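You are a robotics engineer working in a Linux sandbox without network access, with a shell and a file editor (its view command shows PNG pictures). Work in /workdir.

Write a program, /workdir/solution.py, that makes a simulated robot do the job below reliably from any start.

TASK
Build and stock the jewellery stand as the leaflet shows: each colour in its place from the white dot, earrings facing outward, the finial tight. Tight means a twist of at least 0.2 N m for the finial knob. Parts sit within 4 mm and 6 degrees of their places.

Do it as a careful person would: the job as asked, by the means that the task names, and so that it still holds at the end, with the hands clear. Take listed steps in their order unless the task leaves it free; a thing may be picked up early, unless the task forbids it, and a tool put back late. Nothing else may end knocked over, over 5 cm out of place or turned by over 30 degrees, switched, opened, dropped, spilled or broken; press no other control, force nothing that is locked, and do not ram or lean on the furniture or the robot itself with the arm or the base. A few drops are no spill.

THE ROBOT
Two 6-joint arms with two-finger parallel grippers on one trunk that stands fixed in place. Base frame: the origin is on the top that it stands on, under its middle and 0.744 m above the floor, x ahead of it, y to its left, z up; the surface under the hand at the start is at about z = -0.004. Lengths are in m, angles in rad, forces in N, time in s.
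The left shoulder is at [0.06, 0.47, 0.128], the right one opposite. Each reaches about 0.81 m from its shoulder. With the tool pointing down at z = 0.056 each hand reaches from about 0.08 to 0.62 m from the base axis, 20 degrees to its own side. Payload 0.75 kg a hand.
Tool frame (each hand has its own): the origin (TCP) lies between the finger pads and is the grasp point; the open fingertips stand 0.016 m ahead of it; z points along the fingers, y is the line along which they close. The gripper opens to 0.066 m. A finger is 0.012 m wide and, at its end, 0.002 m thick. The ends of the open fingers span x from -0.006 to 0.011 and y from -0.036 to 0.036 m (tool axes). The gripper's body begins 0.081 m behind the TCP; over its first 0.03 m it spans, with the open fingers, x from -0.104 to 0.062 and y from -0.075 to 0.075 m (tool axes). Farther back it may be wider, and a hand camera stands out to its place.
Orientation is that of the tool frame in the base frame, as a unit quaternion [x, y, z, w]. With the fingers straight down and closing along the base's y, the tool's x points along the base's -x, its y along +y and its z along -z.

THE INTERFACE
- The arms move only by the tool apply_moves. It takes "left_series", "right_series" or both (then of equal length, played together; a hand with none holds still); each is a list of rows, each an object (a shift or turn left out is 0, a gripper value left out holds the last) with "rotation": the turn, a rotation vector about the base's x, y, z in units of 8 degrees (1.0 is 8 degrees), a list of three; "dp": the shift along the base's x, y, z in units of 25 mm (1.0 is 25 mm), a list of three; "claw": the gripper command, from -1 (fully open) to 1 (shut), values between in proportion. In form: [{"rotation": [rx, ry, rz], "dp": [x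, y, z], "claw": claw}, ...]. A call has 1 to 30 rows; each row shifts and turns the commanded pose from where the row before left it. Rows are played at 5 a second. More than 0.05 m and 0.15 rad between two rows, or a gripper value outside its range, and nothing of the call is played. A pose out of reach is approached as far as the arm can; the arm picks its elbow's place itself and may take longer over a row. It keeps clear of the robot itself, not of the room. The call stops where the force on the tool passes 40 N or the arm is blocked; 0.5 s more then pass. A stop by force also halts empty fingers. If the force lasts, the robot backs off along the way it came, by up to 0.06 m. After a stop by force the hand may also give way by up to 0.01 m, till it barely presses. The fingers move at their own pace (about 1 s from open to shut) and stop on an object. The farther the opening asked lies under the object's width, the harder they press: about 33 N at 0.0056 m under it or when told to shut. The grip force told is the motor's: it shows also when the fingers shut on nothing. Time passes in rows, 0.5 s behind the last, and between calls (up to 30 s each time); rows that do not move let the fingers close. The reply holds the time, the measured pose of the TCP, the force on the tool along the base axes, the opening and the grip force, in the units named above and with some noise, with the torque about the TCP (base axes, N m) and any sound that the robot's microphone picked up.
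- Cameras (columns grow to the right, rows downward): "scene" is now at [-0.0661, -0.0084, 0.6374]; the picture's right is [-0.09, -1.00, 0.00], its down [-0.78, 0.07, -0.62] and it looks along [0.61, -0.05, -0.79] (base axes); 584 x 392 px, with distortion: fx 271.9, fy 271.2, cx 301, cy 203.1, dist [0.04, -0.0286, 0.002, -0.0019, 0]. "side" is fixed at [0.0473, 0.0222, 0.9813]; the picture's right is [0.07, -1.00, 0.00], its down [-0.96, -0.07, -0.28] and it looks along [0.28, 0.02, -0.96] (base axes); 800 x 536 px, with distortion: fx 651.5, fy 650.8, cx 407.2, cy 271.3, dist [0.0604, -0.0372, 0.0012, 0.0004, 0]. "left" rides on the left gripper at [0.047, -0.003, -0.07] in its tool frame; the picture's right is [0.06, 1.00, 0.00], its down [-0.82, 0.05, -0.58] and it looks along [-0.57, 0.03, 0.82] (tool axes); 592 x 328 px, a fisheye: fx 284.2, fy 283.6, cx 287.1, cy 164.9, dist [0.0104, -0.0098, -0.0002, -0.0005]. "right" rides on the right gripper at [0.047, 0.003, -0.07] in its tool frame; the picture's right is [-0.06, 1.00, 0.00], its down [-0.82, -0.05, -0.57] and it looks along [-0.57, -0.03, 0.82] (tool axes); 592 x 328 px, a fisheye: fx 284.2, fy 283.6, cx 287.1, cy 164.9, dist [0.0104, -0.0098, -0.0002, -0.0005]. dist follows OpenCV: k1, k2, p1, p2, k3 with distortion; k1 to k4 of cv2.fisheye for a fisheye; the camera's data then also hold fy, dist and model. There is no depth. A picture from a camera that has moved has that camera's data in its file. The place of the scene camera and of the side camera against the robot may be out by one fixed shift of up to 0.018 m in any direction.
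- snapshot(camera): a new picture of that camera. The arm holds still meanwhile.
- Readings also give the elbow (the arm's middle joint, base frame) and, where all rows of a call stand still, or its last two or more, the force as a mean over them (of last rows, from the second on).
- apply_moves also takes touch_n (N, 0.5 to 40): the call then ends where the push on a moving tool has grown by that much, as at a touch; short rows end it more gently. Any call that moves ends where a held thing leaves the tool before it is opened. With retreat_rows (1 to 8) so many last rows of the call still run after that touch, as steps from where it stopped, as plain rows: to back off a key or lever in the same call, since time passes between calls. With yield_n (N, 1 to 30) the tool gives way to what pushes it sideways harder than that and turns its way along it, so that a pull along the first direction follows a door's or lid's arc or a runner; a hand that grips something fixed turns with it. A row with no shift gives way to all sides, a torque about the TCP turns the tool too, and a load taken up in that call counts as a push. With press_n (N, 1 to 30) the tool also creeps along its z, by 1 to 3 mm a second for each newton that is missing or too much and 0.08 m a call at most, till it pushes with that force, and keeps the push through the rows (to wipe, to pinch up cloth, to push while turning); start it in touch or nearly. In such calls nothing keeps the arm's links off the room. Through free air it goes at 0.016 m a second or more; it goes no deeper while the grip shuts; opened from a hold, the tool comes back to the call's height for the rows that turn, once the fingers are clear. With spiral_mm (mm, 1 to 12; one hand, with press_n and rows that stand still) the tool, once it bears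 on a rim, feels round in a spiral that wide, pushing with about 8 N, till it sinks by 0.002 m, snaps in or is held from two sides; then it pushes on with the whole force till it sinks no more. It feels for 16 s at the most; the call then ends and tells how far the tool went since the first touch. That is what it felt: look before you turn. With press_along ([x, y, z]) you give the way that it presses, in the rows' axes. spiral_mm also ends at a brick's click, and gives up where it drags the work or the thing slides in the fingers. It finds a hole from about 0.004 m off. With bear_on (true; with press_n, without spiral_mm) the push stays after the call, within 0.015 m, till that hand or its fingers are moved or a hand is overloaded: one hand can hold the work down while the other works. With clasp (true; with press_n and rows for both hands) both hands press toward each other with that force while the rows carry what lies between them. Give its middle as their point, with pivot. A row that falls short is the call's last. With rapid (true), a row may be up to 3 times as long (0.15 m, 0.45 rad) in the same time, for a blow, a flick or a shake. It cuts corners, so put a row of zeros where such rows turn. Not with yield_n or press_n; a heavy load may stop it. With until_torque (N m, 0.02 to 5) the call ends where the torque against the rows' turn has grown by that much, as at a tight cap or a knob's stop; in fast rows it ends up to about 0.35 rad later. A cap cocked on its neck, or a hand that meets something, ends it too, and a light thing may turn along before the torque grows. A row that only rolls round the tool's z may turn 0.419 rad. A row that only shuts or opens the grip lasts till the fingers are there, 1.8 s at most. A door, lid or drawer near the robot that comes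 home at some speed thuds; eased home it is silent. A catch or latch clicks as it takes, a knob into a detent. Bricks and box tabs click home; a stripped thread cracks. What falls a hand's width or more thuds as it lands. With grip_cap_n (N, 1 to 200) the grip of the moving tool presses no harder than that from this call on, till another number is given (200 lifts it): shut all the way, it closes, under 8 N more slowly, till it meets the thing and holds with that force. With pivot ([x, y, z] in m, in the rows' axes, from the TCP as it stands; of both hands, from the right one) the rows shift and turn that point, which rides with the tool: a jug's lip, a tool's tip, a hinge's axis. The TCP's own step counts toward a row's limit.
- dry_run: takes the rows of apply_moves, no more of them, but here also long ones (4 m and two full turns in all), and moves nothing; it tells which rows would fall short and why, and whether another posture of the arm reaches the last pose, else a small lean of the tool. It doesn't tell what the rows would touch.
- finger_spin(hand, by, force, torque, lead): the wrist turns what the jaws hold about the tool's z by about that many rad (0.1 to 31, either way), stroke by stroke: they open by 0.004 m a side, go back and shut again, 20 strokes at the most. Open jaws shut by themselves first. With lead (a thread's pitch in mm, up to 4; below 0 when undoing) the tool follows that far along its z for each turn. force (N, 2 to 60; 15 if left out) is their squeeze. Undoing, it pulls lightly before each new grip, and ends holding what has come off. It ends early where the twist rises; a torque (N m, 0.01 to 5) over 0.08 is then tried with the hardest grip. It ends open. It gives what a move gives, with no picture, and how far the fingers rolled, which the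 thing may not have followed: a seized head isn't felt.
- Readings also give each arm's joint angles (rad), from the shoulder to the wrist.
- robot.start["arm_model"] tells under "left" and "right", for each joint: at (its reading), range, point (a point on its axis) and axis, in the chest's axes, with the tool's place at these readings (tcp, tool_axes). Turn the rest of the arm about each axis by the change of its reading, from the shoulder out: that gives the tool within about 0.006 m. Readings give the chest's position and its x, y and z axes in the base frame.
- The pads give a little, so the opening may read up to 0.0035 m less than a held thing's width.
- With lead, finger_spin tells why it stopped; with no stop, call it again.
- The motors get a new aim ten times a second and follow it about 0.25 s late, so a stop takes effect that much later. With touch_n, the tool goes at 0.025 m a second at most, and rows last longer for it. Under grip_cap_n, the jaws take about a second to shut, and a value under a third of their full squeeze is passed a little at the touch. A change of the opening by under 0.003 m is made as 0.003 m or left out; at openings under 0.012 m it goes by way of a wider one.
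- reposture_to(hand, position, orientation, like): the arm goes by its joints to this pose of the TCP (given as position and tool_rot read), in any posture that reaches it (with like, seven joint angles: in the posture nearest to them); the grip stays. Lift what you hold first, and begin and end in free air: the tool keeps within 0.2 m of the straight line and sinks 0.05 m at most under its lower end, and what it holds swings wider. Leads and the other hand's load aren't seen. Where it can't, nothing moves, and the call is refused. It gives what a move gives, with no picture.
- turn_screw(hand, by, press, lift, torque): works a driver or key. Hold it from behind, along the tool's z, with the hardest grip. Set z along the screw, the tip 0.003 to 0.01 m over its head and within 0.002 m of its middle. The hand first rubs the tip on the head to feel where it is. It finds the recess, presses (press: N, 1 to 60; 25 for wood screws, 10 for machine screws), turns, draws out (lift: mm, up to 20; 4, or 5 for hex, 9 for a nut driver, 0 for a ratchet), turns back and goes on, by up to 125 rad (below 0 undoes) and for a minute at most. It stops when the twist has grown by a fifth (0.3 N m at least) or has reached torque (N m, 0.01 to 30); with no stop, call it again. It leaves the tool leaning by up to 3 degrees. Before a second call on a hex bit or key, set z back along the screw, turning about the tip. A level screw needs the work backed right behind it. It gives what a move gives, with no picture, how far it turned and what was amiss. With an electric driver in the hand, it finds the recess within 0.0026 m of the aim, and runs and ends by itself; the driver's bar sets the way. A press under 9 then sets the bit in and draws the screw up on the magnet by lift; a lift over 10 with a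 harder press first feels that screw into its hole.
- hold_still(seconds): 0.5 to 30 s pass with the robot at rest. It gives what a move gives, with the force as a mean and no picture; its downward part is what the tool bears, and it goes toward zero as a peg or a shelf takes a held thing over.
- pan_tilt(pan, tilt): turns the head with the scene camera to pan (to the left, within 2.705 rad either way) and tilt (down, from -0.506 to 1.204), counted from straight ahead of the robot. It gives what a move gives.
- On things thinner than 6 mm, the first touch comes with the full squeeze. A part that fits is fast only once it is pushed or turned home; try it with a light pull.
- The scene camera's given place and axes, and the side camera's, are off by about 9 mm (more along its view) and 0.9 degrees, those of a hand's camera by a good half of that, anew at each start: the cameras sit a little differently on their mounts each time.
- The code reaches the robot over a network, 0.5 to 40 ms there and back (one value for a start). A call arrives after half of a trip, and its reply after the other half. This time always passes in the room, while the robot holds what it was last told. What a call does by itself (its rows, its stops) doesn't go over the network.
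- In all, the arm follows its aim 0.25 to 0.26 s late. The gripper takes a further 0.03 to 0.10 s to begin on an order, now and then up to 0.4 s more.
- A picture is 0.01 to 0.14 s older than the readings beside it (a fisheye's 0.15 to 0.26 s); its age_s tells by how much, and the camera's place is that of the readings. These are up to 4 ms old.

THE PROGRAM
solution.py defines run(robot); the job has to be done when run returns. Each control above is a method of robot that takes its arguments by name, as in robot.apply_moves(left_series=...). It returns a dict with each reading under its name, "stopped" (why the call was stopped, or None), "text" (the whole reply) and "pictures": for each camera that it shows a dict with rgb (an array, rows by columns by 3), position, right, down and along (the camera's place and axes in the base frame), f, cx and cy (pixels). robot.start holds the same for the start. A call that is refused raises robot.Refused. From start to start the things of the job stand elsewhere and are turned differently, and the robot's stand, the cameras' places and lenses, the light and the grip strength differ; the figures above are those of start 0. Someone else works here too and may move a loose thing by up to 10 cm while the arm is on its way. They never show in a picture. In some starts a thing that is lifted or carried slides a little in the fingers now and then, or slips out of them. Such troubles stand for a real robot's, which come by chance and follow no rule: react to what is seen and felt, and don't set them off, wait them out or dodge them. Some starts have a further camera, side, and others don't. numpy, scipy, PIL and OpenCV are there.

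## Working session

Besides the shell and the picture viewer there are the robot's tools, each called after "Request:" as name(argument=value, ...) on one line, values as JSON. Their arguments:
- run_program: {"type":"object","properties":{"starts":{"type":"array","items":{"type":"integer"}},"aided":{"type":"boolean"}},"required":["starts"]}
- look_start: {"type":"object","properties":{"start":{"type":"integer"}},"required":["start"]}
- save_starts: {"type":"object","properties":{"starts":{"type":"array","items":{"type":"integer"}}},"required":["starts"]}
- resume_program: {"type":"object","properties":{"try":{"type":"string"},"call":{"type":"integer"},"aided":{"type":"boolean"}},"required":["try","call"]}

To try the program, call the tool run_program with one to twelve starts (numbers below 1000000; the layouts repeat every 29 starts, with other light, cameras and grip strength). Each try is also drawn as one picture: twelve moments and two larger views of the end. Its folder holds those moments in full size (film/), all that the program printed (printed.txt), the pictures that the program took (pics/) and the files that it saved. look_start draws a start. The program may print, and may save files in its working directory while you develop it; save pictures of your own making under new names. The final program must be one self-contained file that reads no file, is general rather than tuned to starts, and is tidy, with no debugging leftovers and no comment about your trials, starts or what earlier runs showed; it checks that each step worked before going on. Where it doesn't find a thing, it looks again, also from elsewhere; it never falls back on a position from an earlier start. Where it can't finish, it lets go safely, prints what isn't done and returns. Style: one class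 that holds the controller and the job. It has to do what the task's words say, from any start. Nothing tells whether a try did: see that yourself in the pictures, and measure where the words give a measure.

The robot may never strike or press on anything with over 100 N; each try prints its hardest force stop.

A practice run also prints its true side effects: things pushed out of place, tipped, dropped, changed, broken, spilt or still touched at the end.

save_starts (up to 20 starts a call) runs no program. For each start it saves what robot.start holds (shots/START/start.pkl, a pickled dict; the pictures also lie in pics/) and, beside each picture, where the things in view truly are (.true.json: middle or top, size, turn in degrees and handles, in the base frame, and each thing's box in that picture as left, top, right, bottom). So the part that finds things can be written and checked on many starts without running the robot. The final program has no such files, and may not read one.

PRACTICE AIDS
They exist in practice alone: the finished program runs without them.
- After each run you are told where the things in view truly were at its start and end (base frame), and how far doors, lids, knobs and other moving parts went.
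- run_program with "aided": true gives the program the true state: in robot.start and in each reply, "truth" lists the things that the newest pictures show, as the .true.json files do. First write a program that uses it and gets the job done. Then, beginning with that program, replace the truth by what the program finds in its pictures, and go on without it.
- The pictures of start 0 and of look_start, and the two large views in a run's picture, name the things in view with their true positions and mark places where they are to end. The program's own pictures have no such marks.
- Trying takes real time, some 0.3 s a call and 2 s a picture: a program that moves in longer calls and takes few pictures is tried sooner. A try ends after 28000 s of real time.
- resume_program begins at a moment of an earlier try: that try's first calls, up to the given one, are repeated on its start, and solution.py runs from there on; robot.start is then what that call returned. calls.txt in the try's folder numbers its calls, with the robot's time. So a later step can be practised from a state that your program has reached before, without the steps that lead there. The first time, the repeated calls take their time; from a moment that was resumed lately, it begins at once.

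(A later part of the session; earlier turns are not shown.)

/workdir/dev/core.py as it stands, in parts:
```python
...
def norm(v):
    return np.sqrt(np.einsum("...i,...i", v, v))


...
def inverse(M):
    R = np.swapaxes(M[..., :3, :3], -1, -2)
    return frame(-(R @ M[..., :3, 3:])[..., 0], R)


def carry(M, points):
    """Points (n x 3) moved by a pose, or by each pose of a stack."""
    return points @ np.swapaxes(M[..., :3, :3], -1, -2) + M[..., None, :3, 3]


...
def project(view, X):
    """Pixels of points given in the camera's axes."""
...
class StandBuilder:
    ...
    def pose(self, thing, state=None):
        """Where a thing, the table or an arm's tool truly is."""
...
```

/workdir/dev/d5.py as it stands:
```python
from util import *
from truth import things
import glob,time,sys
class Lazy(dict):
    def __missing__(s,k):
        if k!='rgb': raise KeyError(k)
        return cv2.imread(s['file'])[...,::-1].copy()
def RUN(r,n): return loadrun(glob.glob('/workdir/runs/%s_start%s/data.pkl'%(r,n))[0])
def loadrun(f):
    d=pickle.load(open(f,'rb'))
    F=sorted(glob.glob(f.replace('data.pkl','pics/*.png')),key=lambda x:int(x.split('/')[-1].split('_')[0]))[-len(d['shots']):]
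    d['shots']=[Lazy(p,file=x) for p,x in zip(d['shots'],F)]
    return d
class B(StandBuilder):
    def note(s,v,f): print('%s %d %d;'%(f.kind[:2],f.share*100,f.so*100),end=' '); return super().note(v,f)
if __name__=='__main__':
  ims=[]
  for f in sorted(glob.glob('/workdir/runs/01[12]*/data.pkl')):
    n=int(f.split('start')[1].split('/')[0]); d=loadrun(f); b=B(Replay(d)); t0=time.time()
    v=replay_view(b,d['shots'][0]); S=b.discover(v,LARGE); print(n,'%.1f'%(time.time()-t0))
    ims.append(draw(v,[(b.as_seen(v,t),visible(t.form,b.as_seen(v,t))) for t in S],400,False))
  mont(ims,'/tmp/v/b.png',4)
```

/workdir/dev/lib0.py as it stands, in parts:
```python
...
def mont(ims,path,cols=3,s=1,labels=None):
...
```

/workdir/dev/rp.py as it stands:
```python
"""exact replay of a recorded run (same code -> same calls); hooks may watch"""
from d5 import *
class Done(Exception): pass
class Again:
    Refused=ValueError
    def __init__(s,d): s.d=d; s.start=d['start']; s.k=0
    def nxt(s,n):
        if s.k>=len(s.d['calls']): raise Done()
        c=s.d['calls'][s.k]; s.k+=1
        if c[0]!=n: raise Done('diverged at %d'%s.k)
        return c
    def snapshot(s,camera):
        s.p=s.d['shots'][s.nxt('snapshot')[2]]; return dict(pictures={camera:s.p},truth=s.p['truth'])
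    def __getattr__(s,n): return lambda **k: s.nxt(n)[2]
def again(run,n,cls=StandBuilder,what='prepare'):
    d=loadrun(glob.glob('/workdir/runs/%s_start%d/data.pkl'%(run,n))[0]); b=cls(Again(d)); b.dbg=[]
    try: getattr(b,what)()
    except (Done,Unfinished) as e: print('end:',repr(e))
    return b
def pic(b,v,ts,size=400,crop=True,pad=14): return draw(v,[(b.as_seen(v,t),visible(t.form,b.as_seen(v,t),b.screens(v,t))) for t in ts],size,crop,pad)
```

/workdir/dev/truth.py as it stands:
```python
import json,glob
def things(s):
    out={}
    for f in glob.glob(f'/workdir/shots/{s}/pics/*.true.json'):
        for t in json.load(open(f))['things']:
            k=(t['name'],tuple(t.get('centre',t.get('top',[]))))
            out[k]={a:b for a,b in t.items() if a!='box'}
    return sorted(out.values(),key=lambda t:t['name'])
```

Request:
run_program(starts=[30,32,34,37,39,49,52,56], aided=true)

```text
start 30: the program ran to its end; ended at 509 s after 162 calls; force stops 0; side effects: none; picture: runs/022_start30/film.png
truly, at the start (base frame, m): jewellery stand base middle [0.283, 0.044, 0.004], turned -119.0 degrees; stand post middle [0.346, -0.238, 0.091], turned -18.0 degrees; ring tier middle [0.454, 0.322, 0.022], turned -6.0 degrees; header sign middle [0.554, -0.258, 0.004], turned 99.0 degrees; ring cone middle [0.419, -0.322, 0.016], turned 140.0 degrees; resin ring middle [0.56, -0.356, -0.004], turned -142.0 degrees; ring cone middle [0.283, -0.148, 0.016], turned -177.0 degrees; resin ring middle [0.32, -0.29, -0.004], turned 75.0 degrees; ring cone middle [0.396, -0.107, 0.016], turned -9.0 degrees; resin ring middle [0.242, -0.334, -0.004], turned 7.0 degrees; ring cone middle [0.48, 0.064, 0.016], turned -109.0 degrees; resin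 ring middle [0.34, -0.117, -0.004], turned -140.0 degrees; drop earring card middle [0.29, 0.295, 0.026], turned -122.0 degrees; drop earring card middle [0.212, 0.26, 0.026], turned -122.0 degrees; drop earring card middle [0.288, 0.382, 0.026], turned -122.0 degrees; drop earring card middle [0.252, 0.234, 0.026], turned -122.0 degrees
truly, at the end (base frame, m): jewellery stand base middle [0.283, 0.044, 0.004], turned -119.0 degrees; stand post middle [0.346, -0.238, 0.091], turned -18.0 degrees; ring tier middle [0.454, 0.322, 0.022], turned -6.0 degrees; header sign middle [0.554, -0.258, 0.004], turned 99.0 degrees; ring cone middle [0.419, -0.322, 0.016], turned 140.0 degrees; resin ring middle [0.56, -0.356, -0.004], turned -142.0 degrees; ring cone middle [0.283, -0.148, 0.016], turned -177.0 degrees; resin ring middle [0.32, -0.29, -0.004], turned 75.0 degrees; ring cone middle [0.396, -0.107, 0.016], turned -9.0 degrees; resin ring middle [0.242, -0.334, -0.004], turned 7.0 degrees; ring cone middle [0.497, 0.09, 0.001], turned 1.0 degrees; resin ring middle [0.34, -0.117, -0.004], turned -140.0 degrees; drop earring card middle [0.29, 0.295, 0.026], turned -122.0 degrees; drop earring card middle [0.212, 0.26, 0.026], turned -122.0 degrees; drop earring card middle [0.288, 0.382, 0.026], turned -122.0 degrees; drop earring card middle [0.252, 0.234, 0.026], turned -122.0 degrees
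Stopped at: green card (not found: cone). Not done: green card, blue card, purple card, yellow card, orange card, red card, post, tier, cone, cone, cone, cone, yellow ring, red ring, teal ring, white ring, sign, finial, tightening the finial.
fitted 0 cpu 92

start 32: the program ran to its end; ended at 398 s after 172 calls; force stops 0; side effects: none; picture: runs/022_start32/film.png
truly, at the start (base frame, m): jewellery stand base middle [0.332, 0.002, 0.008], turned -94.0 degrees; stand post middle [0.231, -0.178, 0.092], turned 129.0 degrees; ring tier middle [0.437, 0.266, 0.025], turned -39.0 degrees; header sign middle [0.465, -0.01, 0.007], turned -107.0 degrees; ring cone middle [0.197, -0.081, 0.019], turned 8.0 degrees; resin ring middle [0.137, -0.106, 0.0], turned 21.0 degrees; ring cone middle [0.533, -0.196, 0.019], turned -87.0 degrees; resin ring middle [0.58, -0.285, 0.0], turned -85.0 degrees; ring cone middle [0.292, -0.175, 0.019], turned -154.0 degrees; resin ring middle [0.388, -0.398, 0.0], turned 68.0 degrees; ring cone middle [0.312, -0.344, 0.019], turned 80.0 degrees; resin ring middle [0.219, -0.126, 0.0], turned -19.0 degrees; drop earring card middle [0.26, 0.259, 0.029], turned -111.0 degrees; drop earring card middle [0.192, 0.211, 0.029], turned -111.0 degrees; drop earring card middle [0.241, 0.341, 0.029], turned -111.0 degrees; drop earring card middle [0.235, 0.195, 0.029], turned -111.0 degrees
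truly, at the end (base frame, m): jewellery stand base middle [0.332, 0.001, 0.008], turned -94.0 degrees; stand post middle [0.231, -0.178, 0.092], turned 129.0 degrees; ring tier middle [0.437, 0.266, 0.025], turned -39.0 degrees; header sign middle [0.465, -0.01, 0.007], turned -107.0 degrees; ring cone middle [0.197, -0.081, 0.019], turned 8.0 degrees; resin ring middle [0.137, -0.106, 0.0], turned 21.0 degrees; ring cone middle [0.533, -0.196, 0.019], turned -87.0 degrees; resin ring middle [0.58, -0.285, 0.0], turned -85.0 degrees; ring cone middle [0.292, -0.175, 0.019], turned -154.0 degrees; resin ring middle [0.388, -0.398, 0.0], turned 68.0 degrees; ring cone middle [0.312, -0.344, 0.019], turned 80.0 degrees; resin ring middle [0.219, -0.126, 0.0], turned -19.0 degrees; drop earring card middle [0.259, 0.26, 0.029], turned -111.0 degrees; drop earring card middle [0.191, 0.211, 0.029], turned -111.0 degrees; drop earring card middle [0.241, 0.341, 0.029], turned -111.0 degrees; drop earring card middle [0.391, -0.038, 0.033], turned 56.0 degrees
purple card: the left arm was stopped on its way; purple card: it slipped from the fingers; purple card: it cannot be found; purple card: it cannot be found; purple card: it cannot be found; purple card: it cannot be found; purple card: it cannot be found; Stopped at: purple card (it cannot be found). Not done: purple card, yellow card, orange card, red card, post, tier, cone, cone, cone, cone, yellow ring, red ring, teal ring, white ring, sign, finial, tightening the finial.
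fitted 2 cpu 43

start 34: the program ran to its end; ended at 652 s after 311 calls; force stops 0; side effects: js post is still touched; picture: runs/022_start34/film.png
truly, at the start (base frame, m): jewellery stand base middle [0.284, 0.121, 0.01], turned -23.0 degrees; stand post middle [0.317, -0.24, 0.097], turned -73.0 degrees; ring tier middle [0.423, 0.391, 0.028], turned -72.0 degrees; header sign middle [0.546, -0.041, 0.01], turned -105.0 degrees; ring cone middle [0.223, -0.107, 0.022], turned 91.0 degrees; resin ring middle [0.278, -0.295, 0.002], turned -112.0 degrees; ring cone middle [0.21, -0.242, 0.022], turned -116.0 degrees; resin ring middle [0.091, -0.187, 0.002], turned -32.0 degrees; ring cone middle [0.294, -0.058, 0.007], turned -134.0 degrees; resin ring middle [0.173, -0.121, 0.002], turned 2.0 degrees; ring cone middle [0.254, -0.204, 0.022], turned 52.0 degrees; resin ring middle [0.453, -0.266, 0.002], turned 113.0 degrees; drop earring card middle [0.25, 0.378, 0.032], turned -114.0 degrees; drop earring card middle [0.177, 0.331, 0.032], turned -114.0 degrees; drop earring card middle [0.235, 0.463, 0.032], turned -114.0 degrees; drop earring card middle [0.221, 0.312, 0.032], turned -114.0 degrees
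truly, at the end (base frame, m): jewellery stand base middle [0.284, 0.121, 0.01], turned -23.0 degrees; stand post middle [0.224, -0.487, 0.258], turned 171.0 degrees; ring tier middle [0.423, 0.391, 0.028], turned -72.0 degrees; header sign middle [0.546, -0.041, 0.01], turned -105.0 degrees; ring cone middle [0.223, -0.107, 0.022], turned 91.0 degrees; resin ring middle [0.278, -0.295, 0.002], turned -112.0 degrees; ring cone middle [0.21, -0.242, 0.022], turned -116.0 degrees; resin ring middle [0.091, -0.187, 0.002], turned -32.0 degrees; ring cone middle [0.294, -0.058, 0.007], turned -134.0 degrees; resin ring middle [0.173, -0.121, 0.002], turned 2.0 degrees; ring cone middle [0.254, -0.204, 0.022], turned 52.0 degrees; resin ring middle [0.453, -0.266, 0.002], turned 113.0 degrees; drop earring card middle [0.226, 0.076, 0.037], turned -52.0 degrees; drop earring card middle [0.294, 0.048, 0.037], turned 7.0 degrees; drop earring card middle [0.351, 0.093, 0.037], turned 67.0 degrees; drop earring card middle [0.341, 0.164, 0.037], turned 127.0 degrees
post: its place has moved; post: its place has moved; post: its place has moved; post: its place has moved; post: its place has moved; post: its place has moved; post: its place has moved; Stopped at: post (its place has moved). Not done: post, tier, cone, cone, cone, cone, yellow ring, red ring, teal ring, white ring, sign, finial, tightening the finial.
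fitted 6 cpu 41

start 37: the program ran to its end; ended at 760 s after 395 calls; force stops 0; side effects: none; picture: runs/022_start37/film.png
truly, at the start (base frame, m): jewellery stand base middle [0.19, 0.131, 0.008], turned -106.0 degrees; stand post middle [0.412, 0.085, 0.095], turned -9.0 degrees; ring tier middle [0.43, 0.366, 0.026], turned 100.0 degrees; header sign middle [0.348, 0.15, 0.008], turned -84.0 degrees; ring cone middle [0.307, -0.129, 0.02], turned -32.0 degrees; resin ring middle [0.352, -0.286, 0.0], turned 98.0 degrees; ring cone middle [0.192, -0.109, 0.02], turned -85.0 degrees; resin ring middle [0.269, -0.078, 0.0], turned -4.0 degrees; ring cone middle [0.282, -0.278, 0.02], turned -151.0 degrees; resin ring middle [0.454, 0.04, 0.0], turned 178.0 degrees; ring cone middle [0.435, -0.194, 0.02], turned -94.0 degrees; resin ring middle [0.49, 0.137, 0.0], turned -78.0 degrees; drop earring card middle [0.271, 0.392, 0.03], turned -122.0 degrees; drop earring card middle [0.192, 0.356, 0.03], turned -122.0 degrees; drop earring card middle [0.268, 0.478, 0.03], turned -122.0 degrees; drop earring card middle [0.232, 0.331, 0.03], turned -122.0 degrees
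truly, at the end (base frame, m): jewellery stand base middle [0.19, 0.13, 0.008], turned -106.0 degrees; stand post middle [0.189, 0.13, 0.101], turned -106.0 degrees; ring tier middle [0.409, 0.31, 0.026], turned 180.0 degrees; header sign middle [0.348, 0.15, 0.008], turned -84.0 degrees; ring cone middle [0.307, -0.129, 0.02], turned -32.0 degrees; resin ring middle [0.352, -0.286, 0.0], turned 98.0 degrees; ring cone middle [0.192, -0.109, 0.02], turned -85.0 degrees; resin ring middle [0.269, -0.078, 0.0], turned -4.0 degrees; ring cone middle [0.282, -0.278, 0.02], turned -151.0 degrees; resin ring middle [0.454, 0.04, 0.0], turned 178.0 degrees; ring cone middle [0.435, -0.194, 0.02], turned -94.0 degrees; resin ring middle [0.49, 0.137, 0.0], turned -78.0 degrees; drop earring card middle [0.138, 0.182, 0.035], turned -136.0 degrees; drop earring card middle [0.118, 0.113, 0.035], turned -76.0 degrees; drop earring card middle [0.169, 0.06, 0.035], turned -16.0 degrees; drop earring card middle [0.24, 0.077, 0.035], turned 44.0 degrees
red card: it does not go home; red card: it does not go home; tier: its place has moved; tier: its place has moved; tier: its place has moved; tier: its place has moved; tier: its place has moved; tier: its place has moved; tier: its place has moved; Stopped at: tier (its place has moved). Not done: tier, cone, cone, cone, cone, yellow ring, red ring, teal ring, white ring, sign, finial, tightening the finial.
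fitted 7 cpu 42

start 39: the program ran to its end; ended at 891 s after 414 calls; force stops 0; side effects: none; picture: runs/022_start39/film.png
truly, at the start (base frame, m): jewellery stand base middle [0.35, 0.113, 0.005], turned -96.0 degrees; stand post middle [0.337, -0.165, 0.09], turned 175.0 degrees; ring tier middle [0.463, 0.358, 0.022], turned -66.0 degrees; header sign middle [0.506, 0.047, 0.005], turned -83.0 degrees; ring cone middle [0.247, -0.035, 0.017], turned -164.0 degrees; resin ring middle [0.596, -0.092, -0.003], turned -170.0 degrees; ring cone middle [0.312, -0.267, 0.017], turned 63.0 degrees; resin ring middle [0.511, -0.244, -0.003], turned 86.0 degrees; ring cone middle [0.333, -0.317, 0.017], turned 61.0 degrees; resin ring middle [0.312, -0.115, -0.003], turned -83.0 degrees; ring cone middle [0.411, 0.022, 0.002], turned -72.0 degrees; resin ring middle [0.314, -0.02, -0.003], turned 118.0 degrees; drop earring card middle [0.326, 0.401, 0.026], turned -78.0 degrees; drop earring card middle [0.295, 0.323, 0.026], turned -78.0 degrees; drop earring card middle [0.266, 0.46, 0.026], turned -78.0 degrees; drop earring card middle [0.34, 0.333, 0.026], turned -78.0 degrees
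truly, at the end (base frame, m): jewellery stand base middle [0.35, 0.112, 0.005], turned -96.0 degrees; stand post middle [0.35, 0.112, 0.095], turned -97.0 degrees; ring tier middle [0.165, 0.208, 0.022], turned -90.0 degrees; header sign middle [0.506, 0.047, 0.005], turned -83.0 degrees; ring cone middle [0.247, -0.035, 0.017], turned -164.0 degrees; resin ring middle [0.596, -0.092, -0.003], turned -170.0 degrees; ring cone middle [0.312, -0.267, 0.017], turned 63.0 degrees; resin ring middle [0.511, -0.244, -0.003], turned 86.0 degrees; ring cone middle [0.333, -0.317, 0.017], turned 61.0 degrees; resin ring middle [0.312, -0.115, -0.003], turned -83.0 degrees; ring cone middle [0.411, 0.022, 0.002], turned -72.0 degrees; resin ring middle [0.314, -0.02, -0.003], turned 118.0 degrees; drop earring card middle [0.293, 0.154, 0.031], turned -126.0 degrees; drop earring card middle [0.285, 0.083, 0.031], turned -66.0 degrees; drop earring card middle [0.343, 0.041, 0.031], turned -6.0 degrees; drop earring card middle [0.407, 0.07, 0.031], turned 54.0 degrees
tier: its place has moved; tier: its place has moved; tier: its place has moved; tier: its place has moved; tier: its place has moved; tier: its place has moved; tier: its place has moved; Stopped at: tier (its place has moved). Not done: tier, cone, cone, cone, cone, yellow ring, red ring, teal ring, white ring, sign, finial, tightening the finial.
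fitted 7 cpu 69

start 49: the program ran to its end; ended at 852 s after 463 calls; force stops 0; side effects: none; picture: runs/022_start49/film.png
truly, at the start (base frame, m): jewellery stand base middle [0.259, 0.082, 0.01], turned -85.0 degrees; stand post middle [0.201, -0.23, 0.093], turned 31.0 degrees; ring tier middle [0.386, 0.323, 0.027], turned -75.0 degrees; header sign middle [0.417, 0.146, 0.01], turned -40.0 degrees; ring cone middle [0.238, -0.086, 0.021], turned 168.0 degrees; resin ring middle [0.11, 0.031, 0.002], turned 164.0 degrees; ring cone middle [0.18, -0.145, 0.021], turned -131.0 degrees; resin ring middle [0.091, 0.123, 0.002], turned 25.0 degrees; ring cone middle [0.379, -0.258, 0.021], turned 128.0 degrees; resin ring middle [0.187, -0.05, 0.002], turned -3.0 degrees; ring cone middle [0.518, -0.109, 0.007], turned -9.0 degrees; resin ring middle [0.473, -0.054, 0.002], turned 12.0 degrees; drop earring card middle [0.241, 0.333, 0.031], turned -93.0 degrees; drop earring card middle [0.192, 0.267, 0.031], turned -93.0 degrees; drop earring card middle [0.199, 0.404, 0.031], turned -93.0 degrees; drop earring card middle [0.237, 0.265, 0.031], turned -93.0 degrees
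truly, at the end (base frame, m): jewellery stand base middle [0.259, 0.081, 0.01], turned -85.0 degrees; stand post middle [0.26, 0.08, 0.098], turned 5.0 degrees; ring tier middle [0.37, 0.279, 0.027], turned -179.0 degrees; header sign middle [0.417, 0.146, 0.01], turned -40.0 degrees; ring cone middle [0.238, -0.086, 0.021], turned 168.0 degrees; resin ring middle [0.11, 0.031, 0.002], turned 164.0 degrees; ring cone middle [0.18, -0.145, 0.021], turned -131.0 degrees; resin ring middle [0.091, 0.123, 0.002], turned 25.0 degrees; ring cone middle [0.379, -0.258, 0.021], turned 128.0 degrees; resin ring middle [0.187, -0.05, 0.002], turned -3.0 degrees; ring cone middle [0.518, -0.109, 0.007], turned -9.0 degrees; resin ring middle [0.473, -0.054, 0.002], turned 12.0 degrees; drop earring card middle [0.196, 0.109, 0.035], turned -115.0 degrees; drop earring card middle [0.205, 0.042, 0.035], turned -55.0 degrees; drop earring card middle [0.27, 0.013, 0.039], turned 6.0 degrees; drop earring card middle [0.323, 0.051, 0.035], turned 65.0 degrees
yellow card: it does not go home; post: it is not where it was seen; tier: its place has moved; tier: its place has moved; tier: its place has moved; tier: its place has moved; tier: its place has moved; tier: its place has moved; tier: its place has moved; Stopped at: tier (its place has moved). Not done: tier, cone, cone, cone, cone, yellow ring, red ring, teal ring, white ring, sign, finial, tightening the finial.
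fitted 7 cpu 40

start 52: the program ran to its end; ended at 710 s after 368 calls; force stops 0; side effects: none; picture: runs/022_start52/film.png
truly, at the start (base frame, m): jewellery stand base middle [0.274, 0.057, 0.005], turned -157.0 degrees; stand post middle [0.061, -0.171, 0.087], turned 63.0 degrees; ring tier middle [0.4, 0.334, 0.022], turned 90.0 degrees; header sign middle [0.436, 0.109, 0.005], turned -80.0 degrees; ring cone middle [0.425, -0.314, 0.016], turned 166.0 degrees; resin ring middle [0.316, -0.268, -0.003], turned 39.0 degrees; ring cone middle [0.305, -0.182, 0.002], turned 73.0 degrees; resin ring middle [0.231, -0.183, -0.003], turned -80.0 degrees; ring cone middle [0.164, -0.111, 0.016], turned 98.0 degrees; resin ring middle [0.131, -0.247, -0.003], turned 138.0 degrees; ring cone middle [0.212, -0.285, 0.016], turned -23.0 degrees; resin ring middle [0.289, -0.197, -0.003], turned 9.0 degrees; drop earring card middle [0.237, 0.316, 0.026], turned -81.0 degrees; drop earring card middle [0.202, 0.242, 0.026], turned -81.0 degrees; drop earring card middle [0.182, 0.377, 0.026], turned -81.0 degrees; drop earring card middle [0.247, 0.248, 0.026], turned -81.0 degrees
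truly, at the end (base frame, m): jewellery stand base middle [0.274, 0.056, 0.005], turned -157.0 degrees; stand post middle [0.274, 0.056, 0.093], turned 22.0 degrees; ring tier middle [0.355, 0.293, 0.022], turned -90.0 degrees; header sign middle [0.436, 0.109, 0.005], turned -80.0 degrees; ring cone middle [0.425, -0.314, 0.016], turned 166.0 degrees; resin ring middle [0.316, -0.268, -0.003], turned 39.0 degrees; ring cone middle [0.305, -0.182, 0.002], turned 73.0 degrees; resin ring middle [0.231, -0.183, -0.003], turned -80.0 degrees; ring cone middle [0.164, -0.111, 0.016], turned 98.0 degrees; resin ring middle [0.131, -0.247, -0.003], turned 138.0 degrees; ring cone middle [0.212, -0.285, 0.016], turned -23.0 degrees; resin ring middle [0.289, -0.197, -0.003], turned 9.0 degrees; drop earring card middle [0.283, 0.126, 0.03], turned 173.0 degrees; drop earring card middle [0.218, 0.098, 0.03], turned -127.0 degrees; drop earring card middle [0.21, 0.03, 0.03], turned -67.0 degrees; drop earring card middle [0.265, -0.013, 0.03], turned -7.0 degrees
tier: it is not where it was seen; tier: its place has moved; tier: its place has moved; tier: its place has moved; tier: its place has moved; tier: its place has moved; tier: its place has moved; Stopped at: tier (its place has moved). Not done: tier, cone, cone, cone, cone, yellow ring, red ring, teal ring, white ring, sign, finial, tightening the finial.
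fitted 7 cpu 47

start 56: the program ran to its end; ended at 734 s after 369 calls; force stops 0; side effects: none; picture: runs/022_start56/film.png
truly, at the start (base frame, m): jewellery stand base middle [0.329, 0.156, 0.009], turned -84.0 degrees; stand post middle [0.64, -0.024, 0.096], turned -90.0 degrees; ring tier middle [0.4, 0.378, 0.027], turned -71.0 degrees; header sign middle [0.484, 0.193, 0.009], turned -104.0 degrees; ring cone middle [0.311, 0.025, 0.021], turned 82.0 degrees; resin ring middle [0.303, -0.208, 0.001], turned -130.0 degrees; ring cone middle [0.514, -0.005, 0.021], turned -122.0 degrees; resin ring middle [0.192, 0.075, 0.001], turned -16.0 degrees; ring cone middle [0.443, -0.237, 0.021], turned -47.0 degrees; resin ring middle [0.314, -0.137, 0.001], turned -177.0 degrees; ring cone middle [0.11, -0.188, 0.006], turned 133.0 degrees; resin ring middle [0.167, -0.168, 0.001], turned 95.0 degrees; drop earring card middle [0.285, 0.416, 0.031], turned -82.0 degrees; drop earring card middle [0.247, 0.339, 0.031], turned -82.0 degrees; drop earring card middle [0.227, 0.481, 0.031], turned -82.0 degrees; drop earring card middle [0.294, 0.345, 0.031], turned -82.0 degrees
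truly, at the end (base frame, m): jewellery stand base middle [0.331, 0.154, 0.009], turned -84.0 degrees; stand post middle [0.184, -0.049, 0.096], turned 0.0 degrees; ring tier middle [0.4, 0.378, 0.027], turned -71.0 degrees; header sign middle [0.484, 0.193, 0.009], turned -104.0 degrees; ring cone middle [0.311, 0.025, 0.021], turned 82.0 degrees; resin ring middle [0.303, -0.208, 0.001], turned -130.0 degrees; ring cone middle [0.514, -0.005, 0.021], turned -122.0 degrees; resin ring middle [0.192, 0.075, 0.001], turned -16.0 degrees; ring cone middle [0.443, -0.237, 0.021], turned -47.0 degrees; resin ring middle [0.314, -0.137, 0.001], turned -177.0 degrees; ring cone middle [0.11, -0.188, 0.006], turned 133.0 degrees; resin ring middle [0.167, -0.168, 0.001], turned 95.0 degrees; drop earring card middle [0.266, 0.185, 0.036], turned -114.0 degrees; drop earring card middle [0.272, 0.111, 0.036], turned -54.0 degrees; drop earring card middle [0.338, 0.081, 0.036], turned 6.0 degrees; drop earring card middle [0.396, 0.124, 0.036], turned 66.0 degrees
red card: it does not go home; red card: it does not go home; post: its place has moved; post: its place has moved; post: its place has moved; post: its place has moved; post: its place has moved; post: its place has moved; post: its place has moved; Stopped at: post (its place has moved). Not done: post, tier, cone, cone, cone, cone, yellow ring, red ring, teal ring, white ring, sign, finial, tightening the finial.
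fitted 6 cpu 37
```

```bash
cd /workdir/runs; grep -h TEXT 022*/log.txt | cut -c1-260 | sort -k3 | uniq -f2 | head; sed -n '/STATE purple/,$p' 022_start32/log.txt | head -32 | cut -c1-170; grep -h "see" 022_start34/log.txt | sed -n '/post/,$p' | head -12 | cut -c1-120;  grep -h "see" 022_start37/log.txt | sed -n '/tier/,$p' | head -10 | cut -c1-120
```

```text
165 t369 TEXT ['stopped in row 5 (left hand): the held thing left the tool; the commanded pose is now the measured one']
154 t352 STATE purple card
156 t356   see card 0.87 len186 sur1.6  [ 0.4  0.1  0.5  0.6 -0.1 -0.2] #55
156 t356 PICK card purple left tilt -0
158 t359   see card 0.74/0.73 len267 sur0.7  [ 0.1 -0.   0.1  0.2  0.  -0.1] #56
159 t361   settle  [-0.2  0.3 -1.6] F [-0. -0.  2.] o16.2 
160 t361   see card 0.81/0.82 len321 sur0.8  [ 0.2 -0.1  0.1  0.  -0.  -0.1] #57
161 t363   settle  [ 0.3  0.3 -1.2] F [ 0. -0.  3.] o16.2 
162 t363   see card 0.79 len343 sur0.4  [0.  0.1 0.  0.  0.  0. ] #58
163 t364   fingers 2.7 33.5
164 t366   above  [ 0.8 -0.1  2. ] F [ 1. -1. -3.] o2.4 
165 t369 TEXT ['stopped in row 5 (left hand): the held thing left the tool; the commanded pose is now the measured one']
165 t369 TROUBLE purple card the left arm was stopped on its way
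165 t369 STATE purple card
168 t379   see base 0.78/0.78 len1029 sur0.8  [ 1.1  0.  -0.8 -0.  -0.2 -0. ] #59
170 t390 INSERT 0.015
170 t390 FORGET card purple [0.34 0.06 0.07]
171 t391   above  [0.2 0.1 0.5] F [ 1. -2.  2.] o0.0 
171 t391 TROUBLE purple card it slipped from the fingers
171 t391 STATE purple card
171 t391 TROUBLE purple card it cannot be found
171 t391 STATE purple card
171 t391 TROUBLE purple card it cannot be found
171 t391 STATE purple card
171 t391 TROUBLE purple card it cannot be found
171 t391 STATE purple card
171 t391 TROUBLE purple card it cannot be found
171 t391 STATE purple card
171 t391 TROUBLE purple card it cannot be found
242 t462   see post 0.65/0.65 len509 sur0.3  [-0.4  0.3 -0.1  0.   0.  -0.3] #82
244 t466   see post 0.76/0.77 len229 sur1.4  [-0.5 -0.3 -0.6  0.   0.1 -0.6] #83
248 t470   see post 0.78/0.76 len373 sur0.9  [-0.2  0.2  0.  -0.  -0.  -0.1] #84
251 t474   see post 0.73 len561 sur0.9  [ 0.2  0.3 -0.1  0.  -0.1 -0.1] #85
255 t483   see post 0.78/0.79 len394 sur1.4  [-0.4 -0.9  0.8 -0.3  0.2  0.1] #86
255 t483   see base 0.00/0.00 len0 sur0.0 BAD [0. 0. 0. 0. 0. 0.] #86
259 t496   see base 0.73/0.75 len803 sur2.2  [ 1.1  1.3 -0.2  0.1 -0.   0.2] #87
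262 t507   see post 0.64/0.76 len400 sur1.2 MOVED [-0.1  6.9 -6.1  2.3  0.1  0.2] #88
262 t507   see base 0.00/0.00 len0 sur0.0 BAD [0. 0. 0. 0. 0. 0.] #88
266 t520   see base 0.75/0.75 len842 sur0.5  [-0.1  0.1 -0.  -0.   0.  -0. ] #89
269 t531   see post 0.78/0.79 len375 sur0.7  [-0.4 -0.3 -0.1 -0.1  0.1  0.2] #90
269 t531   see base 0.00/0.00 len0 sur0.0 BAD [0. 0. 0. 0. 0. 0.] #90
322 t582   see tier 0.78/0.78 len644 sur0.8  [-0.7 -0.8  0.   0.   0.  -0.5] #100
324 t585   see tier 0.74/0.74 len774 sur1.0  [ 0.3 -0.2  0.1 -0.   0.  -0.3] #101
328 t590   see tier 0.63/0.63 len815 sur0.6  [ 0.  -0.   0.1 -0.   0.  -0. ] #102
330 t592   see tier 0.66 len910 sur1.2  [-0.1  0.1 -0.   0.   0.   0. ] #103
335 t604   see tier 0.73/0.73 len721 sur0.5  [-0.3  0.1 -0.2  0.1  0.2 -0.1] #104
335 t604   see base 0.00/0.00 len0 sur0.0 BAD [0. 0. 0. 0. 0. 0.] #104
335 t604   see post 0.00/0.00 len0 sur0.0 BAD [0. 0. 0. 0. 0. 0.] #104
340 t618   see base 0.63/0.64 len682 sur1.1  [ 0.4  0.4 -0.5 -0.  -0.  -0. ] #105
343 t628   see tier 0.76/0.76 len717 sur1.0  [ 0.2  0.1 -0.1 -0.  -0.   0. ] #106
343 t628   see base 0.00/0.00 len0 sur0.0 BAD [0. 0. 0. 0. 0. 0.] #106
```

View /workdir/runs/022_start30/film.png

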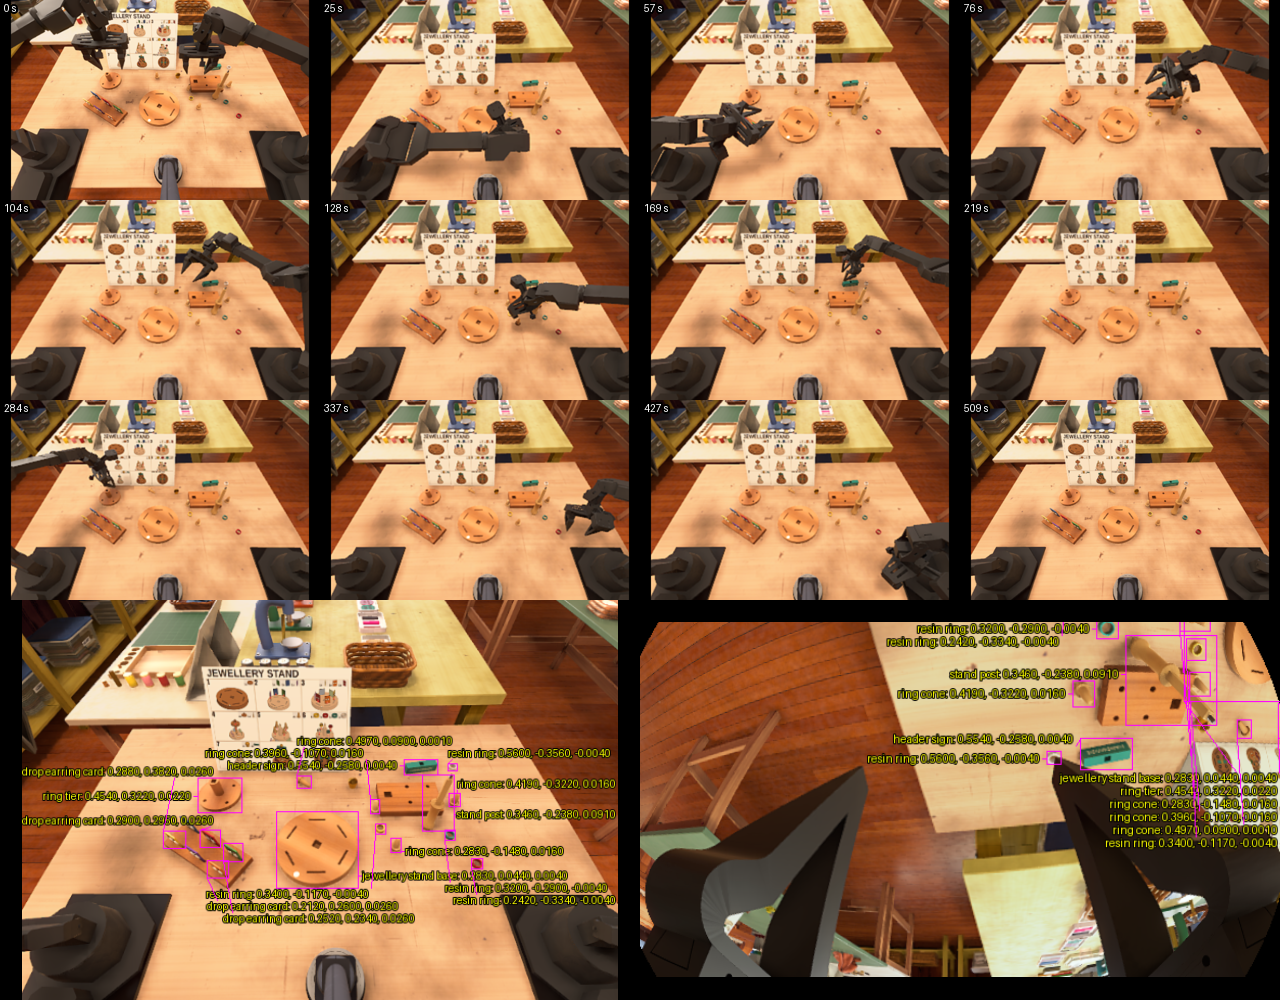

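```bash
cd /workdir/dev; python - <<'E'
from d5 import *
d=RUN('022',30); last=None
for i,p in enumerate(d['shots']):
    c=[t for t in p['truth'] or [] if 'cone' in t['name'] and t['centre'][1]>0]
    if c and c[0]['centre']!=last: last=c[0]['centre']; print(i,p['call'],p['cam'],p['tag'],c[0],p['read']['time'],p['read']['left_position'],p['read']['right_position'])
print([i for i,p in enumerate(d['shots']) if 'survey' in p['tag'] and norm(np.array(p['position'])-last)<.33 and [t for t in p['truth'] if t['centre']==last]])
for t in d['things'][4:]: print(t[0],t[1],t[2][:3,3],round(t[3],1),end='; ')
E
```

```text
0 3 scene work/prepare/overview/snap {'name': 'ring cone', 'centre': [0.48, 0.064, 0.016], 'size': [0.025, 0.025, 0.05], 'yaw': -109.0, 'tilt': 0, 'foot_top_z': [-0.009, 0.041]} 8.6 [0.2641, 0.4904, 0.3406] [0.2647, -0.4911, 0.3395]
22 49 left work/prepare/search/survey/look_at/snap {'name': 'ring cone', 'centre': [0.497, 0.09, 0.001], 'size': [0.025, 0.025, 0.05], 'yaw': 1.0, 'tilt': 103, 'foot_top_z': [-0.02, 0.022]} 143.9 [0.4515, 0.0998, 0.1042] [0.2673, -0.4914, 0.341]
[22, 23, 24, 25, 30, 33, 38, 40, 49, 51, 54, 57, 58, 63]
leaflet None [ 0.56  0.15 -0.01] 60.0; base None [ 0.29  0.04 -0.01] 33.8; rack None [ 0.28  0.3  -0.01] 29.0; block None [ 0.44 -0.21 -0.01] 22.2; tier None [ 0.46  0.32 -0.01] 13.9; sign None [ 0.57 -0.26 -0.01] 10.7; post None [ 0.36 -0.25 -0.01] 6.7; cone None [ 0.43 -0.33 -0.01] 15.3; ring yellow [ 0.35 -0.12 -0.01] 12.1; ring teal [ 0.33 -0.29 -0.01] 9.3; cone None [ 0.29 -0.15 -0.01] 14.8; finial None [ 0.5  -0.05 -0.01] 17.9; cone None [0.52 0.11 0.01] 8.1; ring red [ 0.25 -0.34 -0.01] 11.4; ring white [ 0.57 -0.36 -0.01] 12.4; 
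```

```bash
cd /workdir/dev; python - <<'E'
import cv2,numpy as np,glob
F=sorted(glob.glob('../runs/022_start32/film/*')); print([f.split('/')[-1] for f in F])
a=cv2.imread('../runs/022_start32/film.png')[600:1000,:640]; b=cv2.imread('../runs/022_start32/pics/168_right.png') if glob.glob('../runs/022_start32/pics/168_right.png') else cv2.imread('../runs/022_start32/pics/168_left.png')
cv2.imwrite('/tmp/v/b.png',np.hstack([a,cv2.resize(b[::-1,::-1],(722,400))]))
E
```

```text
['00_0s.png', '01_15s.png', '02_51s.png', '03_70s.png', '04_92s.png', '05_121s.png', '06_145s.png', '07_197s.png', '08_239s.png', '09_281s.png', '10_350s.png', '11_398s.png'][ WARN:0@0.051] global loadsave.cpp:275 findDecoder imread_('../runs/022_start32/pics/168_left.png'): can't open/read file: check file path/integrity
Traceback (most recent call last):
  File "<stdin>", line 4, in <module>
TypeError: 'NoneType' object is not subscriptable
```

View /tmp/v/b.png

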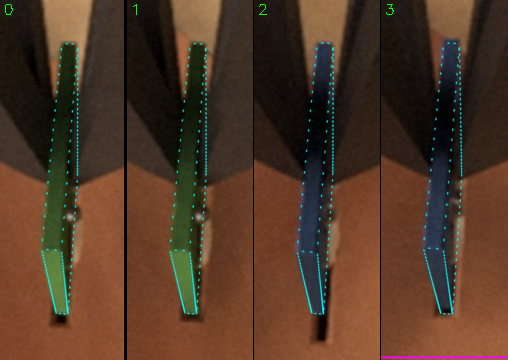

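```bash
cd /workdir/dev; cat > e4.py <<'E'
"""why a small thing was missed: run start x y"""
from rp import *
run,n=sys.argv[1],int(sys.argv[2]); P=np.array(list(map(float,sys.argv[3:5]))); ims=[]
class W(StandBuilder):
    def candidates(s,v,k):
        for f in super().candidates(v,k):
            if norm(f.pose[:2,3]*s.scale-P)<.03: s.c.append(f)
            yield f
    def discover(s,v,kinds):
        s.c=[]; r=super().discover(v,kinds)
        T=[t for t in s.robot.p['truth'] if norm(np.array(t['centre'][:2])-P)<.01]
        if T and v.fisheye and norm(s.eye(v)[:3,3]-T[0]['centre'])<.4:
            c=project(v,carry(inverse(s.eye(v)),np.array([T[0]['centre']])+[.01,0,0]))[0].astype(int); print(len(ims),'d %.2f'%norm(s.eye(v)[:3,3]-T[0]['centre']),c,[(f.kind,round(f.share,2),round(f.evidence,1)) for f in s.c][:3])
            v.rgb=s.robot.p['rgb']; im=pic(s,v,[t for t in s.things if t.kind in('block','base','post')],592,False)[::-1,::-1]; im=np.pad(im,((60,60),(60,60),(0,0)))
            if 0<=c[0]<592 and 0<=c[1]<328: ims.append(cv2.resize(im[c[1]:c[1]+120,c[0]:c[0]+120][::-1,::-1].copy(),None,fx=2.5,fy=2.5))
        return r
again(run,n,W); mont(ims[:10],'/tmp/v/b.png',5)
E
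python e4.py 022 30 0.396 -0.107; python - <<'E'
import cv2,numpy as np,glob
a=cv2.imread('../runs/022_start32/film.png')[600:1000,:640]; b=cv2.imread(sorted(glob.glob('../runs/022_start32/pics/16*.png'))[-1])
cv2.imwrite('/tmp/v/a.png',np.hstack([a,cv2.resize(b[::-1,::-1],(722,400))]))
E
```

```text
0 d 0.23 [262 155] []
1 d 0.27 [276 183] []
2 d 0.32 [183 190] []
3 d 0.37 [600 120] []
3 d 0.18 [426  -2] []
3 d 0.26 [438 129] []
4 d 0.28 [ 626 -192] []
4 d 0.40 [339 230] []
5 d 0.24 [-39 -93] []
5 d 0.35 [224 216] []
6 d 0.32 [479 165] []
7 d 0.30 [583  53] []
8 d 0.24 [-34  -9] []
8 d 0.22 [ 695 -116] []
8 d 0.27 [ 34 118] []
9 d 0.28 [620 -59] []
9 d 0.33 [669 -97] []
9 d 0.31 [122 183] []
10 d 0.33 [-80   1] []
10 d 0.30 [ 148 -390] []
10 d 0.14 [311 -82] []
10 d 0.16 [ 316 -213] []
10 d 0.35 [101 496] []
10 d 0.24 [ 596 -143] []
10 d 0.38 [ 491 -396] []
10 d 0.18 [312  75] []
11 d 0.36 [-41  -8] []
11 d 0.23 [635 -25] []
11 d 0.39 [ 66 187] []
12 d 0.25 [678  51] []
end: Unfinished('not found: cone')
```

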